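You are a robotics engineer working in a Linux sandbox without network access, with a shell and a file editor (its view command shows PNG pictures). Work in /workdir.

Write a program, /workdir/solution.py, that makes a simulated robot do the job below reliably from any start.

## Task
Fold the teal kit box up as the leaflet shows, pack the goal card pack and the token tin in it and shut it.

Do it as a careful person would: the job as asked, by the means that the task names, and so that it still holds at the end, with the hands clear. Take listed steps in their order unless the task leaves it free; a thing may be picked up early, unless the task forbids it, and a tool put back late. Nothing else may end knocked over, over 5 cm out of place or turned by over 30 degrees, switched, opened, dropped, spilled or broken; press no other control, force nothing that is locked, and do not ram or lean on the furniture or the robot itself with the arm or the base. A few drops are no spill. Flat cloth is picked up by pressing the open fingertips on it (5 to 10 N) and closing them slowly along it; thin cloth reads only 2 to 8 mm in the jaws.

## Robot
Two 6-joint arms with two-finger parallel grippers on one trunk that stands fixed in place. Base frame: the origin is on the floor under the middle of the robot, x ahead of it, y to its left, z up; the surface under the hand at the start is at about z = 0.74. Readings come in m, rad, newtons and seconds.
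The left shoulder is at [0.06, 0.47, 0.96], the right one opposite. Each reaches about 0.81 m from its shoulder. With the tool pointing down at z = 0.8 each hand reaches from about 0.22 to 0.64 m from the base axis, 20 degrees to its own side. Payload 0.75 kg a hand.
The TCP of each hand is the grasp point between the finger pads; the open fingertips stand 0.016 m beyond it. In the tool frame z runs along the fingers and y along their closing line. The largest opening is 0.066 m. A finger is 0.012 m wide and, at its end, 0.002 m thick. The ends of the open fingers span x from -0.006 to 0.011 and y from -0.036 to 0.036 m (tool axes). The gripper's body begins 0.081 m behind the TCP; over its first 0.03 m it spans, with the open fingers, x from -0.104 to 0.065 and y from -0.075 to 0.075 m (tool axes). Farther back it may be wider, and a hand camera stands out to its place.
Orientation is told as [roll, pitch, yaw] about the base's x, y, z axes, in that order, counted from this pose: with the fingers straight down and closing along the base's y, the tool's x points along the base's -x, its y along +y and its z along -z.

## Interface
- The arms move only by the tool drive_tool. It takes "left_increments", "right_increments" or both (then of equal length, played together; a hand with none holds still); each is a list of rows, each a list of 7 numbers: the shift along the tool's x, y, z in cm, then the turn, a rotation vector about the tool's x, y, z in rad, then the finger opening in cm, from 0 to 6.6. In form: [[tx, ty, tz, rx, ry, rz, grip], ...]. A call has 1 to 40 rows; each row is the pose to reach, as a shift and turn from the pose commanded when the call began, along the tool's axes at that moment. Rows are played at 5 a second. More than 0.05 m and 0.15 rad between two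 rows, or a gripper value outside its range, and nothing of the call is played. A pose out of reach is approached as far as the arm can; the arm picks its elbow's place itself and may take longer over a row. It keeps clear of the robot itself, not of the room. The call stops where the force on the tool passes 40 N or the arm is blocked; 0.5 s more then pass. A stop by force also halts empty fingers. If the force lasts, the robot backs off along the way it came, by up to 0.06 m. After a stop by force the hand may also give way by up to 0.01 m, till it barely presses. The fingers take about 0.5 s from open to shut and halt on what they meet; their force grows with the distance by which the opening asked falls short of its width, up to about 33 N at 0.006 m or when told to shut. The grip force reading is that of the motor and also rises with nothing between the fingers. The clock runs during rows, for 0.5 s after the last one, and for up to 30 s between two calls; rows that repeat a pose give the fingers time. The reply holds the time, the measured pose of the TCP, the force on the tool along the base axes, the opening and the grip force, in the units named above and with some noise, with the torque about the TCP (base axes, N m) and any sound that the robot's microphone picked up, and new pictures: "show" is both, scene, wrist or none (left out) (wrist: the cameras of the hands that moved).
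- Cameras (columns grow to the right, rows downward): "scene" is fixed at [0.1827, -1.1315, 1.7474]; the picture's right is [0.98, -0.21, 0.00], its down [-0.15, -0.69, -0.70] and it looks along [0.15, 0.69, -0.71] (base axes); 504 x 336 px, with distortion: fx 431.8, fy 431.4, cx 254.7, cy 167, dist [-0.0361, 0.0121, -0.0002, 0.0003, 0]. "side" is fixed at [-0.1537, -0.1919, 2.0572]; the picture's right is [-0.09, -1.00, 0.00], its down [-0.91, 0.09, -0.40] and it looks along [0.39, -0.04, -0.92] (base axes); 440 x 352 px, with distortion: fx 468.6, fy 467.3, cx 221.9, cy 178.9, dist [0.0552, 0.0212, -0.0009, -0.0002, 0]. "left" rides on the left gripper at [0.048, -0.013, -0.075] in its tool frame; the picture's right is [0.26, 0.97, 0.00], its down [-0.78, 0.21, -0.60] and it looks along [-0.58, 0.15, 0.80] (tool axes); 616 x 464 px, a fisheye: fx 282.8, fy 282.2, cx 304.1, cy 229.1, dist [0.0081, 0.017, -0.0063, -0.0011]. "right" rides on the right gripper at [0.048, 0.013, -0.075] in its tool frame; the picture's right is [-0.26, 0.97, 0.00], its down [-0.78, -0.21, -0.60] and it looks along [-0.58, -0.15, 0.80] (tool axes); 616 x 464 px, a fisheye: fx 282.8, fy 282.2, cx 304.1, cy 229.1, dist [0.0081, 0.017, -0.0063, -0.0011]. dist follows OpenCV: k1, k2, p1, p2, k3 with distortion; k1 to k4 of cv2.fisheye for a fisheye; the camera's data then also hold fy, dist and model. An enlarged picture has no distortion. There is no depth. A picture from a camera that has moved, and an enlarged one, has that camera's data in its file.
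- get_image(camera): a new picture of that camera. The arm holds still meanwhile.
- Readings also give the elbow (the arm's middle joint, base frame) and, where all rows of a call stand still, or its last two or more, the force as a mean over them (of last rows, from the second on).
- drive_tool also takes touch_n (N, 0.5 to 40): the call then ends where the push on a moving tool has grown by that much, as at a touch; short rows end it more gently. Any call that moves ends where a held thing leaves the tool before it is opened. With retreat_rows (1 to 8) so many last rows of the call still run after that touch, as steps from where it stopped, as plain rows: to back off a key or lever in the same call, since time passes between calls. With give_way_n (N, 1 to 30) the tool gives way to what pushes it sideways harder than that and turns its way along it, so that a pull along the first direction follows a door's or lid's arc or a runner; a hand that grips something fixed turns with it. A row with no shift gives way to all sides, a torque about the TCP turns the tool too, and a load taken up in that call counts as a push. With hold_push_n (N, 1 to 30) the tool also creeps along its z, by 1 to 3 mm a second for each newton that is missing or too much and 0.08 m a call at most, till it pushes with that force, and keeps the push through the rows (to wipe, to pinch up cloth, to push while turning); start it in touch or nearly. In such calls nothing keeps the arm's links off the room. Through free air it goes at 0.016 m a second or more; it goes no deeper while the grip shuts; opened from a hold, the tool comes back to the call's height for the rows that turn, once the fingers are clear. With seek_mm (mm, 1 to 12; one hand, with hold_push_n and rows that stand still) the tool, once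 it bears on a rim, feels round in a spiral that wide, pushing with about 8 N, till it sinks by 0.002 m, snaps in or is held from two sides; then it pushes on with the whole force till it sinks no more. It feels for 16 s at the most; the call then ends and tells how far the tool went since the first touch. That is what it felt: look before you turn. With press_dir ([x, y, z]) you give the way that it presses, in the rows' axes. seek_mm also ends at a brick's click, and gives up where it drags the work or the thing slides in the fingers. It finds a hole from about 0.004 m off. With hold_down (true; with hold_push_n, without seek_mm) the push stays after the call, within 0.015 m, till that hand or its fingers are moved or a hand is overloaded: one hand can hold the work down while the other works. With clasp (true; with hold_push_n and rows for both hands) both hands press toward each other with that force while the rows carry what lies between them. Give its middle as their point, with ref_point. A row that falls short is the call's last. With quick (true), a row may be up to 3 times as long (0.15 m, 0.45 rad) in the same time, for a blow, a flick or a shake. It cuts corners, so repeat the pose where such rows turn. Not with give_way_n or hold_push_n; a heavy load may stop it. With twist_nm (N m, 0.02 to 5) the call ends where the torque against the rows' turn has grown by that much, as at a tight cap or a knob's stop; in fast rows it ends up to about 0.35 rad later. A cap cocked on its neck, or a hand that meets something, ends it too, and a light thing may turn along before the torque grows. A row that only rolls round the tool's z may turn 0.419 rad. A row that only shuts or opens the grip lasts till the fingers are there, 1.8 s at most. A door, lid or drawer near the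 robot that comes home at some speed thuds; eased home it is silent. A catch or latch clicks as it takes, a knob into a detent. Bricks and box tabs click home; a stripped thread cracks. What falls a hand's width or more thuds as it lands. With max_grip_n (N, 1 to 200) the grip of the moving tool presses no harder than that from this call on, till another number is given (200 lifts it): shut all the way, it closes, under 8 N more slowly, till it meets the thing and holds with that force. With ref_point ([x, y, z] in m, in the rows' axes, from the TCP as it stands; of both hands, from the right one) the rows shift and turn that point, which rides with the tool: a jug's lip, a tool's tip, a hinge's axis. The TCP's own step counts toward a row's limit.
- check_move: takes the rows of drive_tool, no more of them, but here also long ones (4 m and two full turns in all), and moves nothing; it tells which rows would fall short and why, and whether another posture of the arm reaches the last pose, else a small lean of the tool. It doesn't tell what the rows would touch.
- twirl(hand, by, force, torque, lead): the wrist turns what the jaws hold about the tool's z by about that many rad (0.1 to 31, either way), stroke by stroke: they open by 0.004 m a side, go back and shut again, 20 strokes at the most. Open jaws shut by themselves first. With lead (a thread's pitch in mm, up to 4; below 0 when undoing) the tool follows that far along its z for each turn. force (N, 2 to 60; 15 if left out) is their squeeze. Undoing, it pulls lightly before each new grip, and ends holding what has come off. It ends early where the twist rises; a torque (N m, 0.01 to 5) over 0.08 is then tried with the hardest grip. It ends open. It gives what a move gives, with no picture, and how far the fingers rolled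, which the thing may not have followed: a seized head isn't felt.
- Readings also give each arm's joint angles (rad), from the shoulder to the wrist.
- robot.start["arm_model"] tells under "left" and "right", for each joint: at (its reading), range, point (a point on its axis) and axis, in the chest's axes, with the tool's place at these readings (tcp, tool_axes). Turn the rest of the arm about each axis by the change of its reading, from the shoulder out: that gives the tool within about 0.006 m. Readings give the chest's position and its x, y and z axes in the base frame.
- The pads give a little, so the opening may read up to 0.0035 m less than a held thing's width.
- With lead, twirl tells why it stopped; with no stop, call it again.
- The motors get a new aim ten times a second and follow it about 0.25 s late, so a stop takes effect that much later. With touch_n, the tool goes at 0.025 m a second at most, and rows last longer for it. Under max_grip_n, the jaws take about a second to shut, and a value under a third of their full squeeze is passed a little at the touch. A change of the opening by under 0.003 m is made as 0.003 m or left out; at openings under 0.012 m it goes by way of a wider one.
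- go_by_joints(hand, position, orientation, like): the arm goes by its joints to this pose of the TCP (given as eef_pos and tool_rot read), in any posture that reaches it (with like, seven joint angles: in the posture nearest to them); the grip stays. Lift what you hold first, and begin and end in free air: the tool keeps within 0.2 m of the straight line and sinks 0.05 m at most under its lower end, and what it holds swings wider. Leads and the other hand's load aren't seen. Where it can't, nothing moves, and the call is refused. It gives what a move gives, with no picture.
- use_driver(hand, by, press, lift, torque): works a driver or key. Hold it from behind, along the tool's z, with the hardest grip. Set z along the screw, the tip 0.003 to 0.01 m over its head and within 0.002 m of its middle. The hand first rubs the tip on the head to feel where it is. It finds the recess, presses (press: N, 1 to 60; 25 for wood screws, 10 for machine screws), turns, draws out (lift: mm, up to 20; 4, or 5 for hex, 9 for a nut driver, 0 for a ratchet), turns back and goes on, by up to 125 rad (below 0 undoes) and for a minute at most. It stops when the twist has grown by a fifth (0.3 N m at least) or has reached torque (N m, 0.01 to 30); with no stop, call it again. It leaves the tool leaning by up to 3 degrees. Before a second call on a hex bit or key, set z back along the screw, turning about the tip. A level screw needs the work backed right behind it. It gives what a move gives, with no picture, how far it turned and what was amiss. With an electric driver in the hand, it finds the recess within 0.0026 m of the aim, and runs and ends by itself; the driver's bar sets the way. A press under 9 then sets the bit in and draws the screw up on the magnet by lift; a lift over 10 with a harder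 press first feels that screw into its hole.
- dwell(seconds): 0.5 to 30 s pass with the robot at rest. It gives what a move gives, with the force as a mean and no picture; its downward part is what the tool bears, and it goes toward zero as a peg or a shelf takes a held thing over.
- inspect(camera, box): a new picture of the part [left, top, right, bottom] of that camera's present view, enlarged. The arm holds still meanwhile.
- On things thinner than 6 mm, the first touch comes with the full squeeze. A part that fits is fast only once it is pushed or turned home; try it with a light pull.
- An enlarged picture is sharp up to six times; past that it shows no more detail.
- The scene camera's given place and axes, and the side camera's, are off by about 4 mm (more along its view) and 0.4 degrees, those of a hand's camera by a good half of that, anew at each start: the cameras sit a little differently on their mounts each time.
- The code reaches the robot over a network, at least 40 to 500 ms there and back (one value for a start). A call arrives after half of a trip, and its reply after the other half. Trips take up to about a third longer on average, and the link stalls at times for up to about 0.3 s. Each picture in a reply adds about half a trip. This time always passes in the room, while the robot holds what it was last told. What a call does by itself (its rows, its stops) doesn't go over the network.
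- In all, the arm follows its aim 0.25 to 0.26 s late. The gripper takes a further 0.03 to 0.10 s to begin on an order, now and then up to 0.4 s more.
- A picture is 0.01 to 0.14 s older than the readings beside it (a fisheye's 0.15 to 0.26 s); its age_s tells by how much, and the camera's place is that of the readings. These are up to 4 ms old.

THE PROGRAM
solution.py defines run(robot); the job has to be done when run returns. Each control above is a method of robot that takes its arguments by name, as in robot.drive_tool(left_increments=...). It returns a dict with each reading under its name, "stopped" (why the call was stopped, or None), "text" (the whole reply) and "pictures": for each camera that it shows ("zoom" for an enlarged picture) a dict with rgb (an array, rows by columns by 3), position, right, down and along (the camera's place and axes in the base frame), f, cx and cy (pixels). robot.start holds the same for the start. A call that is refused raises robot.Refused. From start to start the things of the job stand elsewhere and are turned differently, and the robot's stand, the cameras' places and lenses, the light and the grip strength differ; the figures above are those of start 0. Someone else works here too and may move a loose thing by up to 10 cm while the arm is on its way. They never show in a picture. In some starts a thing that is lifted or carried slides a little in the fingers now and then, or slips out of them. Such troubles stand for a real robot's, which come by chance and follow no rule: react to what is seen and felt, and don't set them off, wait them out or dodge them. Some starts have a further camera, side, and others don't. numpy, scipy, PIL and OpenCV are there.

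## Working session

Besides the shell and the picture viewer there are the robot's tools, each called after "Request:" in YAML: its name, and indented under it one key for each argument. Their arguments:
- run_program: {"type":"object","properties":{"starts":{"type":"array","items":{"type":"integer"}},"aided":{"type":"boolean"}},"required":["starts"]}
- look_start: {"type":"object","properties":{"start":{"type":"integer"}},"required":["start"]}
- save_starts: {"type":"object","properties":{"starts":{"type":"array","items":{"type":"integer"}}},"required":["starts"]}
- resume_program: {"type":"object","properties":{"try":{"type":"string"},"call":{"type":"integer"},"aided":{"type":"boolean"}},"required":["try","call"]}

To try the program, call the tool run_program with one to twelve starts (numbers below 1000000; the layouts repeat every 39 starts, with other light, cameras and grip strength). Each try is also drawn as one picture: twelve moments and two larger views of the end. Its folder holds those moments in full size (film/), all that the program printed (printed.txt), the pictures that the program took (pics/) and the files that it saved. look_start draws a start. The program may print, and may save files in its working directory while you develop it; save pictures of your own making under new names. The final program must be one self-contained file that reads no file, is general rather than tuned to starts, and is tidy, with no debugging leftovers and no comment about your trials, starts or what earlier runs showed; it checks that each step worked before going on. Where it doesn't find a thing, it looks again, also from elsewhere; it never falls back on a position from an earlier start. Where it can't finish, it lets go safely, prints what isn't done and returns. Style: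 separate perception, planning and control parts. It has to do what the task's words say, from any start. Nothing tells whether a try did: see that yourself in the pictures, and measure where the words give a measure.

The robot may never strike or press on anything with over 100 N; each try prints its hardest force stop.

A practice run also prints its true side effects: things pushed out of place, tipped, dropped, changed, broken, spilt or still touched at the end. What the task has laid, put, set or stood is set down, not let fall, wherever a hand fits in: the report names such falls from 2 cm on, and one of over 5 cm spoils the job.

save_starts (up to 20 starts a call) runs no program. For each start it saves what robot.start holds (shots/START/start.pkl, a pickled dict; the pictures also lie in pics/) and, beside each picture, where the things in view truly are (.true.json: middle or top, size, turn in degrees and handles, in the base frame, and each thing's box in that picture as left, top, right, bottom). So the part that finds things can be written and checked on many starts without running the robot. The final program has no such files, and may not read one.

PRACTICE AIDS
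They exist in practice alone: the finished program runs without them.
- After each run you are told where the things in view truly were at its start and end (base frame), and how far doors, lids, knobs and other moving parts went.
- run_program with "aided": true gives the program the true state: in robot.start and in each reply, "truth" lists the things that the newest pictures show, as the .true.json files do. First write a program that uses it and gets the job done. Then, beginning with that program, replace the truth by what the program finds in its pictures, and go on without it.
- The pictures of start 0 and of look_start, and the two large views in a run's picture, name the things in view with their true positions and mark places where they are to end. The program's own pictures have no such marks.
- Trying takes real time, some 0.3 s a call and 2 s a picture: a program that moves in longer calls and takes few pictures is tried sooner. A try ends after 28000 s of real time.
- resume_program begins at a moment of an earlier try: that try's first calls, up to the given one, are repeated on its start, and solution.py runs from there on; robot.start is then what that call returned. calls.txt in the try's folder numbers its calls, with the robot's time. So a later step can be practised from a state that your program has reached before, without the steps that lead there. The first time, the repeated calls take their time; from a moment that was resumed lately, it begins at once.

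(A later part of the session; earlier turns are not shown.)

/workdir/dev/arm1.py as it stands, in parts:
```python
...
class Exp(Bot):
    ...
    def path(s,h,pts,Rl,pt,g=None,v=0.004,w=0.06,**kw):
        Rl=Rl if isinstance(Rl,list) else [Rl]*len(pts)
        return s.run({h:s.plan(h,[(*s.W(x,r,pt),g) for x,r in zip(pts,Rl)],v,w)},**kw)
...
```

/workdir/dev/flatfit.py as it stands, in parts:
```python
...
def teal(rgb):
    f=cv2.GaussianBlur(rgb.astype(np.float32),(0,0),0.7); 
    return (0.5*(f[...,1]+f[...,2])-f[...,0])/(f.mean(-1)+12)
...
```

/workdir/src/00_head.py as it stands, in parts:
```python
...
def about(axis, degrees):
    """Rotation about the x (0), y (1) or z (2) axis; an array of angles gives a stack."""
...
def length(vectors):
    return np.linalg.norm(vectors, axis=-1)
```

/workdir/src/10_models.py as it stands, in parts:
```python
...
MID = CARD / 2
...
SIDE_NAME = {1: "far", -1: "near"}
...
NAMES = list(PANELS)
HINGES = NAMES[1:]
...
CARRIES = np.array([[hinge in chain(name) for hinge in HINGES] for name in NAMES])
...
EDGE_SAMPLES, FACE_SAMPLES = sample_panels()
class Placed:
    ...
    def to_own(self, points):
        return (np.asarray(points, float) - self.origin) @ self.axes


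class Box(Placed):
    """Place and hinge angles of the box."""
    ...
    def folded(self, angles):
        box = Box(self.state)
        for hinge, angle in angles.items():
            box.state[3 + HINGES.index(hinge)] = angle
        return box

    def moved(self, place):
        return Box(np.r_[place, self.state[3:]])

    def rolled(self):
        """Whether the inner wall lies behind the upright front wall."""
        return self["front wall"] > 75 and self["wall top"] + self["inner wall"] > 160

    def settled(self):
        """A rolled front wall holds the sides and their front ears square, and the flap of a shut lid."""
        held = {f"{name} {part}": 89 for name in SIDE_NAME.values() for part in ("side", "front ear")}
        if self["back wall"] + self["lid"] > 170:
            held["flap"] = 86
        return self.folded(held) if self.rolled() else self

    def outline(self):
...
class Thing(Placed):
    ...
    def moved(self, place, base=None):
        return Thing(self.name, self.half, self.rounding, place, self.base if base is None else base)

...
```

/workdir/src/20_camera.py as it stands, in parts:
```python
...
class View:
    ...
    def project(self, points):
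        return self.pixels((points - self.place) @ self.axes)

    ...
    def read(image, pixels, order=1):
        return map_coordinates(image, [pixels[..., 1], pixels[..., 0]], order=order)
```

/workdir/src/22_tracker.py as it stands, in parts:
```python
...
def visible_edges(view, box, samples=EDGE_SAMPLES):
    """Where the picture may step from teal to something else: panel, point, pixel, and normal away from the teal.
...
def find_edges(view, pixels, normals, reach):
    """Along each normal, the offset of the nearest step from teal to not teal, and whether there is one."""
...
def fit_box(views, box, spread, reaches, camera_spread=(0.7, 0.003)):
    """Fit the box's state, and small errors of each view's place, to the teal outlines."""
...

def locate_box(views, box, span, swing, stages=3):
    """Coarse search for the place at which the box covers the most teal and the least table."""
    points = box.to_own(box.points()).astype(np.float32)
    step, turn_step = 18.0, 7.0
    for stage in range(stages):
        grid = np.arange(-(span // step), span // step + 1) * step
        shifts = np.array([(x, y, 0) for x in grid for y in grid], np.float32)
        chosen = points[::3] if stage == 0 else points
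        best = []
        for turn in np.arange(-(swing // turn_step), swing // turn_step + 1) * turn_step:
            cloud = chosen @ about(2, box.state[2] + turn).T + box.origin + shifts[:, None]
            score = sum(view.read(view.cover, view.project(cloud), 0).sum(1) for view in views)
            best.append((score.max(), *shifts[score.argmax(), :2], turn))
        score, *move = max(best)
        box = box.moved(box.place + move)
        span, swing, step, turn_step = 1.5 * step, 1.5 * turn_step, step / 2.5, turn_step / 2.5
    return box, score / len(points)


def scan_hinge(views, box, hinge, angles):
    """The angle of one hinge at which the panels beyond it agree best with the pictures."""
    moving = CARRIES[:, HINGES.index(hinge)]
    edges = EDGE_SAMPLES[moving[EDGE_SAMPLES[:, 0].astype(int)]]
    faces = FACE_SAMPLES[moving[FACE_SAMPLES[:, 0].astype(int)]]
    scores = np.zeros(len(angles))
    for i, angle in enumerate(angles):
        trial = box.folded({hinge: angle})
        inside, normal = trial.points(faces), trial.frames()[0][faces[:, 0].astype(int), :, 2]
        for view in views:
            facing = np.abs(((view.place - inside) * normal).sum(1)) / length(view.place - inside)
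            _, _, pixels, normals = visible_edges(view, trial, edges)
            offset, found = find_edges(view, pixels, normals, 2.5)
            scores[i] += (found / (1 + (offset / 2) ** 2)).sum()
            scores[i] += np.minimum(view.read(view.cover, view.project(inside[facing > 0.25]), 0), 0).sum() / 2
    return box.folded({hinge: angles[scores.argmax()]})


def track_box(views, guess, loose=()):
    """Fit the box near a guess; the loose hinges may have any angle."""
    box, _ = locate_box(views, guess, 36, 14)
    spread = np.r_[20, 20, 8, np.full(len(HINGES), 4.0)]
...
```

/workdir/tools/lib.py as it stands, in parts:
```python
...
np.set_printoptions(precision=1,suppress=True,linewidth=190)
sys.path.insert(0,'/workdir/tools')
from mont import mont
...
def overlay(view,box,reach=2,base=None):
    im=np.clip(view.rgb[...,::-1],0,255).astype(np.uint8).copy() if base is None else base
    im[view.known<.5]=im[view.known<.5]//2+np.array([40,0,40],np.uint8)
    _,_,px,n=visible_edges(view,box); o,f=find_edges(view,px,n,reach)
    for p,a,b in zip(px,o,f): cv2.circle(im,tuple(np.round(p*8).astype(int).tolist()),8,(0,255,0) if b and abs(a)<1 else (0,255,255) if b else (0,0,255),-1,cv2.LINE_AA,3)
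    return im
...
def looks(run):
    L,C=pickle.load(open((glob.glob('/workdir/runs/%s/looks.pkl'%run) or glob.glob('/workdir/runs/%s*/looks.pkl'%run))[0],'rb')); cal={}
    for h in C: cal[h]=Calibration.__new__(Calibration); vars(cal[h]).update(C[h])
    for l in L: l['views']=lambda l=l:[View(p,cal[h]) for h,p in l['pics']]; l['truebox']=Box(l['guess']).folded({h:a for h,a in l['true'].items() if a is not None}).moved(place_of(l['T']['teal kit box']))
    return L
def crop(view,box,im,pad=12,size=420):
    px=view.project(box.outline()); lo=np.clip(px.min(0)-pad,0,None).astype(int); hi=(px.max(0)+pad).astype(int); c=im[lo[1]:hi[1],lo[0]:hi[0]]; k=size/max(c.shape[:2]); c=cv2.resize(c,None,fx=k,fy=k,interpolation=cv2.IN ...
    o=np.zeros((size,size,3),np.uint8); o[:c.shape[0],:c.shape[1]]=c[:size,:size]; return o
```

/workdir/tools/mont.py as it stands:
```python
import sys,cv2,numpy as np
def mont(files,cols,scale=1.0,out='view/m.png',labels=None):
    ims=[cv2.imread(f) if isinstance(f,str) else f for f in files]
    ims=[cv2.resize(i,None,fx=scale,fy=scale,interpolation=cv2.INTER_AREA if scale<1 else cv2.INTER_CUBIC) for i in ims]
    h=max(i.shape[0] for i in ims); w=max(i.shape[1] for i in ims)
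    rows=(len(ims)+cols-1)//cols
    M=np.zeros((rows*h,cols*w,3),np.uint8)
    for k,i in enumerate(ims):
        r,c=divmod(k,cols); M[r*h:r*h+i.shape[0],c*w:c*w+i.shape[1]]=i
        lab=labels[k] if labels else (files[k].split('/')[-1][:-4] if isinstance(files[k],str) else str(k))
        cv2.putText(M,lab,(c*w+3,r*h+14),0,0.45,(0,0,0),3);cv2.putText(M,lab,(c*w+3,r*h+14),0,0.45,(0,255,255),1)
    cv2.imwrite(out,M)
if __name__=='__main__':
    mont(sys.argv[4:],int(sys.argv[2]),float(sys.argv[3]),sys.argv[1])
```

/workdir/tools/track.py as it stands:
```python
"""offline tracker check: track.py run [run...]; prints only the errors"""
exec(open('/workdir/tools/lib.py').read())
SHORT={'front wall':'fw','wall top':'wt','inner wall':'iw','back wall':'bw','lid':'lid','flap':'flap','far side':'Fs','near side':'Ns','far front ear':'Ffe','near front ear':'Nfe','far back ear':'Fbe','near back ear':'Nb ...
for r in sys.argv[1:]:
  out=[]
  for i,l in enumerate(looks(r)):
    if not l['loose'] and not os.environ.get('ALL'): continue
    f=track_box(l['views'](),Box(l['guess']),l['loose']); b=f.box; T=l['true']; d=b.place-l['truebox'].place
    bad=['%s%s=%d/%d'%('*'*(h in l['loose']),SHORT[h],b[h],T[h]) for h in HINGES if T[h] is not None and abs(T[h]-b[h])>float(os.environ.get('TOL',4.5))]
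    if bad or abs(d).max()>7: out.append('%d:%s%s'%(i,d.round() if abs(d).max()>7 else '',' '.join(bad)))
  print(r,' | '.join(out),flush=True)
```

View /tmp/m.png

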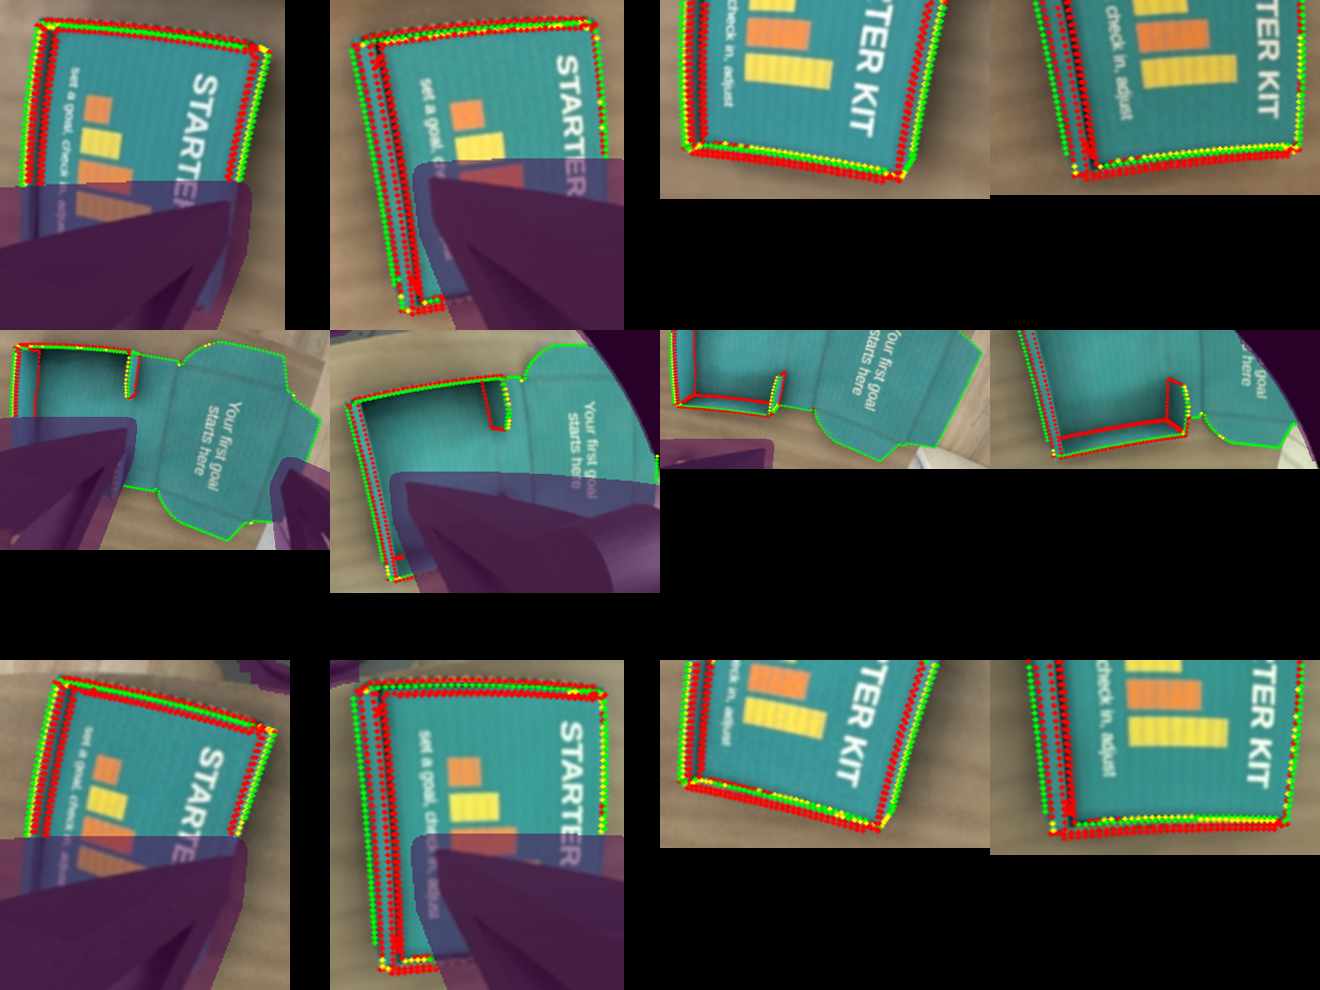

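```bash
cd /workdir; python3 - <<'E'
import sys; sys.path.insert(0,'/workdir/tools'); from sub import sub
sub('src/10_models.py','''    def settled(self):
        """A rolled front wall holds the sides and their front ears square, and the flap of a shut lid."""
        held = {f"{name} {part}": 89 for name in SIDE_NAME.values() for part in ("side", "front ear")}
        if self["back wall"] + self["lid"] > 170:
            held["flap"] = 86
        return self.folded(held) if self.rolled() else self
''','''    def held(self):
        """The angles of the hinges that a rolled front wall holds, and of those inside a shut box."""
        if not self.rolled():
            return {}
        held = {f"{name} {part}": 89 for name in SIDE_NAME.values() for part in ("side", "front ear")}
        held.update({"front wall": 89, "wall top": 86, "inner wall": 94})
        if self["back wall"] + self["lid"] > 170:
            held.update({"flap": 86, "near wing": 92, "far wing": 92, "near back ear": 90, "far back ear": 90})
        return held

    def settled(self):
        return self.folded(self.held())
''')
s=open('src/22_tracker.py').read()
a=s.index('def locate_box')
s=s[:a]+'''def locate_box(views, box, span, swing, stages=3):
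    """Coarse search for the place at which the box covers the most teal and the least table."""
    points = box.to_own(box.points()).astype(np.float32)
    step, turn_step = 18.0, 7.0
    for stage in range(stages):
        grid = np.arange(-(span // step), span // step + 1) * step
        shifts = np.array([(x, y, 0) for x in grid for y in grid], np.float32)
        chosen = points[::3] if stage == 0 else points
        best = []
        for turn in np.arange(-(swing // turn_step), swing // turn_step + 1) * turn_step:
            cloud = chosen @ about(2, box.state[2] + turn).T + box.origin + shifts[:, None]
            score = sum(view.read(view.cover, view.project(cloud), 0).mean(1) for view in views) / len(views)
            score -= 0.0002 * (length(shifts) + 2 * abs(turn))
            best.append((score.max(), *shifts[score.argmax(), :2], turn))
        score, *move = max(best)
        box = box.moved(box.place + move)
        span, swing, step, turn_step = 1.5 * step, 1.5 * turn_step, step / 2.5, turn_step / 2.5
    return box, score


def silhouette(view, box):
    """The pixels that the box covers."""
    points, mask = box.outline(), np.zeros(view.teal.shape, np.uint8)
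    pixels = np.round(8 * view.project(points)).astype(np.int32)
    for index in range(len(NAMES)):
        outline = pixels[EDGE_SAMPLES[:, 0] == index]
        cv2.fillPoly(mask, [outline], 1, shift=3)
        cv2.polylines(mask, [outline], True, 1, 2, shift=3)
    return mask > 0


def agreement(views, box, hinges=HINGES):
    """The edges that are found on the panels beyond some hinges, less the area where box and teal differ."""
    moving = CARRIES[:, [HINGES.index(hinge) for hinge in hinges]].any(1)
    edges, score = EDGE_SAMPLES[moving[EDGE_SAMPLES[:, 0].astype(int)]], 0
    for view in views:
        _, _, pixels, normals = visible_edges(view, box, edges)
        offset, found = find_edges(view, pixels, normals, 2.5)
        score += (found / (1 + (offset / 2) ** 2)).sum()
        score -= view.known[silhouette(view, box) != (view.teal > 0.25)].sum() / 40
    return score


def scan_hinge(views, box, hinge, angles, pull=0.0):
    """Set a hinge to the angle that agrees best with the pictures; a pull holds it back."""
    return max((box.folded({hinge: angle}) for angle in angles),
               key=lambda trial: agreement(views, trial, [hinge]) - pull * abs(trial[hinge] - box[hinge]))


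def refine_box(views, box, reaches=(4, 3, 2, 2)):
    held = box.held()
    return fit_box(views, box.settled(), np.r_[20, 20, 8, [0.5 if hinge in held else 4 for hinge in HINGES]], reaches).box


def track_box(views, guess, loose=(), watched=()):
    """Find the box round a guess. The loose hinges may have any angle; the watched ones may have been knocked."""
    expected = box = refine_box(views, locate_box(views, guess, 126, 28)[0], (8, 5, 3))
    for hinge in loose:
        box = scan_hinge(views, box, hinge, np.arange(-8, 141, 4))
    for hinge in watched:
        box = scan_hinge(views, box, hinge, box[hinge] + np.arange(-40, 21, 5), 0.5)
    expected, box = refine_box(views, expected), refine_box(views, box)
    return box if agreement(views, box) > agreement(views, expected) + 5 else expected


def lid_slope(views, box):
    """How far the lid of a nearly shut box rises, from where both cameras agree on its print; None if they don't."""
    grid = np.array(list(product([NAMES.index("lid")], np.arange(-70, 71, 2), np.arange(125, 240, 2))))
    slopes, likeness = np.arange(-8, 25), []
    for slope in slopes:
        points = box.folded({"lid": 180 - box["back wall"] - slope}).points(grid) + MID * UP
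        prints = {hand: np.zeros((2, len(grid))) for hand in HANDS}
        for view in views:
            pixels = view.project(points)
            prints[view.hand] += view.read(view.known, pixels) * np.array([view.read(view.teal, pixels), np.ones(len(grid))])
        seen = np.minimum(prints[LEFT][1], prints[RIGHT][1]) > 0.9
        likeness.append(np.corrcoef([teal[seen] / count[seen] for teal, count in prints.values()])[0, 1] if seen.sum() > 500 else 0)
    return slopes[np.argmax(likeness)] if max(likeness) > 0.6 else None
'''
open('src/22_tracker.py','w').write(s)
E
grep -n "locate_box\|agreement" src/24_calib.py src/60_job.py; cat src/24_calib.py | sed -n 1,42p
sed -i 's/f=track_box(l\[.views.\](),Box(l\[.guess.\]),l\[.loose.\]); b=f.box;/g=Box(l["guess"]); g=g.moved(g.place+float(os.environ.get("OFF",0))*vec(70*cos(i*77),70*sin(i*77),14*(-1)**i)); t=time.time(); b=track_box(l["views"](),g,l["loose"],[h for h in WATCHED if g[h]>45 and h not in g.held() and h not in l["loose"]]); tt=max(tt,time.time()-t);/; s/  out=\[\]/  out=[]; tt=0/; s/print(r,/print(r,"%.1fs"%tt,/' tools/track.py; sed -i '3i WATCHED=[h for h in HINGES if "ear" in h or "wing" in h or h=="flap"]' tools/track.py
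export OMP_NUM_THREADS=1; (OFF=1.4 python3 tools/track.py 067_start0 068_start12 072_start2 064_start0 > /tmp/a.txt 2>&1 & OFF=1.4 python3 tools/track.py 068_start1 068_start2  >/tmp/b.txt 2>&1; wait); cat /tmp/a.txt /tmp/b.txt
cat > /tmp/v.py <<'E'
exec(open('/workdir/tools/lib.py').read())
for r,i in (('067_start0',10),('068_start12',-1)):
    l=looks(r)[i]; V=l['views'](); b=track_box(V,Box(l['guess'])); print(b['back wall'],b['lid'],lid_slope(V,b),l['true']['lid'],l['true']['back wall'])
E
python3 /tmp/v.py
```

```text
src/24_calib.py:4:        blank, _ = locate_box([view], blank, 60, 14)
src/60_job.py:34:            self.box, _ = locate_box(self.views(pictures), Box((340, 0, 0)), 240, 90)
src/60_job.py:37:            self.box, agreement = calibrate(pictures, self.calibrations, self.box)
src/60_job.py:39:            if agreement > 0.75:
def sight_blank(view, blank, search):
    """Where a camera is in the frame of the flat blank, with a weight for that pose; None if unclear."""
    if search:
        blank, _ = locate_box([view], blank, 60, 14)
    reaches = (16, 10, 6, 4, 2, 2) if search else (8, 5, 3, 2, 2)
    fit = fit_box([view], blank, np.full(len(blank.state), 1e-3), reaches, (30, 0.1))
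    if fit.matched.sum() < 70:
        return None
    lever = np.cross(np.eye(3), 110 * view.axes[:, 2]).T
    wobble = np.block([[0.5 * np.eye(3), 0.002 * lever], [np.zeros((3, 3)), 0.002 * np.eye(3)]])
    noise = 0.4 * np.linalg.inv(fit.information + 1e-6 * np.eye(6)) + wobble @ wobble.T
    return blank.to_own(view.place), blank.axes.T @ view.axes, np.linalg.inv(np.linalg.cholesky(noise))


def calibrate(pictures, calibrations, blank):
    """Fit both arms' calibrations and the place of the flat blank to pictures of it.

    Returns the blank and the share of the pictures that agree with the result.
    """
    spread = np.tile(Calibration.SPREAD, 2)

    def misfits(values, sightings):
        box, rows = Box(values[:3]), []
        calibrations[LEFT].errors, calibrations[RIGHT].errors = values[3:].reshape(2, -1)
        for view, (place, axes, weight) in sightings:
            model_place, model_axes = calibrations[view.hand].camera(view.joints)
            rows.append(weight @ np.r_[box.to_base(place) - model_place,
                                       rotation_vector(box.axes @ axes @ model_axes.T)])
        return np.r_[np.ravel(rows), values[3:] / spread]

    values = np.r_[blank.place, calibrations[LEFT].errors, calibrations[RIGHT].errors]
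    for search in (True, False):
        views = [View(picture, calibrations[hand]) for hand, picture in pictures]
        sightings = [(view, seen) for view in views if (seen := sight_blank(view, blank, search))]
        for loss, scale in (("soft_l1", 3), ("cauchy", 4)):
            values = least_squares(misfits, values, x_scale=np.r_[5, 5, 1, spread], loss=loss, f_scale=scale,
                                   args=(sightings,), max_nfev=25).x
        blank = Box(values[:3])
        sizes = length(misfits(values, sightings)[:6 * len(sightings)].reshape(-1, 6))
    return blank, (sizes < 7).sum() / len(pictures)


067_start0 1.4s 10:wt=85/79 iw=94/99 *lid=88/94
068_start12 1.6s 5:Nbe=4/-7 | 7:[-7.  4.  0.] | 11:[-7.  5.  0.] | 12:[-7.  4.  0.] | 17:*wt=52/88 *iw=35/91 | 28:*bw=82/87 Nw=92/98
072_start2 1.3s 0:wt=86/79 iw=93/99 | 2:wt=85/79 iw=93/99 | 3:wt=85/79 iw=93/99
064_start0 2.1s 2:*wt=18/34 *iw=91/74 *Ffe=94/81 *Nfe=93/81
068_start1 1.7s 4:Nbe=1/-8 | 19:*wt=49/85 *iw=38/93 | 31:lid=27/32
068_start2 1.6s 5:Nbe=1/-8 | 20:*wt=86/79 *iw=94/99 | 22:wt=85/79 iw=93/99 *Nw=-5/0 | 23:wt=86/79 iw=93/99 *Nw=-7/1 | 24:wt=86/79 iw=93/99 *Nw=-5/1 | 25:wt=86/79 iw=93/99 *Nw=-5/1
85.05434601454213 89.45803933813082 0 94.7 87.2
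82.28519411264506 94.57811656306426 -1 95.3 87.5
```

```bash
cd /workdir; cat > /tmp/v.py <<'E'
exec(open('/workdir/tools/lib.py').read())
rows=[]
for r,i in (('068_start12',17),('064_start0',2)):
    l=looks(r)[i]; V=l['views'](); b=track_box(V,Box(l['guess']),l['loose']); t=refine_box(V,l['truebox'].moved(b.place)); print([round(x[h]) for x in(b,t) for h in('front wall','wall top','inner wall')],agreement(V,b),agreement(V,t))
    rows.append(np.hstack([crop(v,b.folded({'lid':170,'back wall':90}),overlay(v,b),size=330) for v in V]))
cv2.imwrite('/tmp/m.png',np.vstack(rows))
E
python3 /tmp/v.py
```

```text
[86, 52, 36, 89, 86, 94] 334.6238867018461 284.7397851656473
[52, 19, 92, 52, 34, 74] 616.3007726754106 568.7189881863869
```

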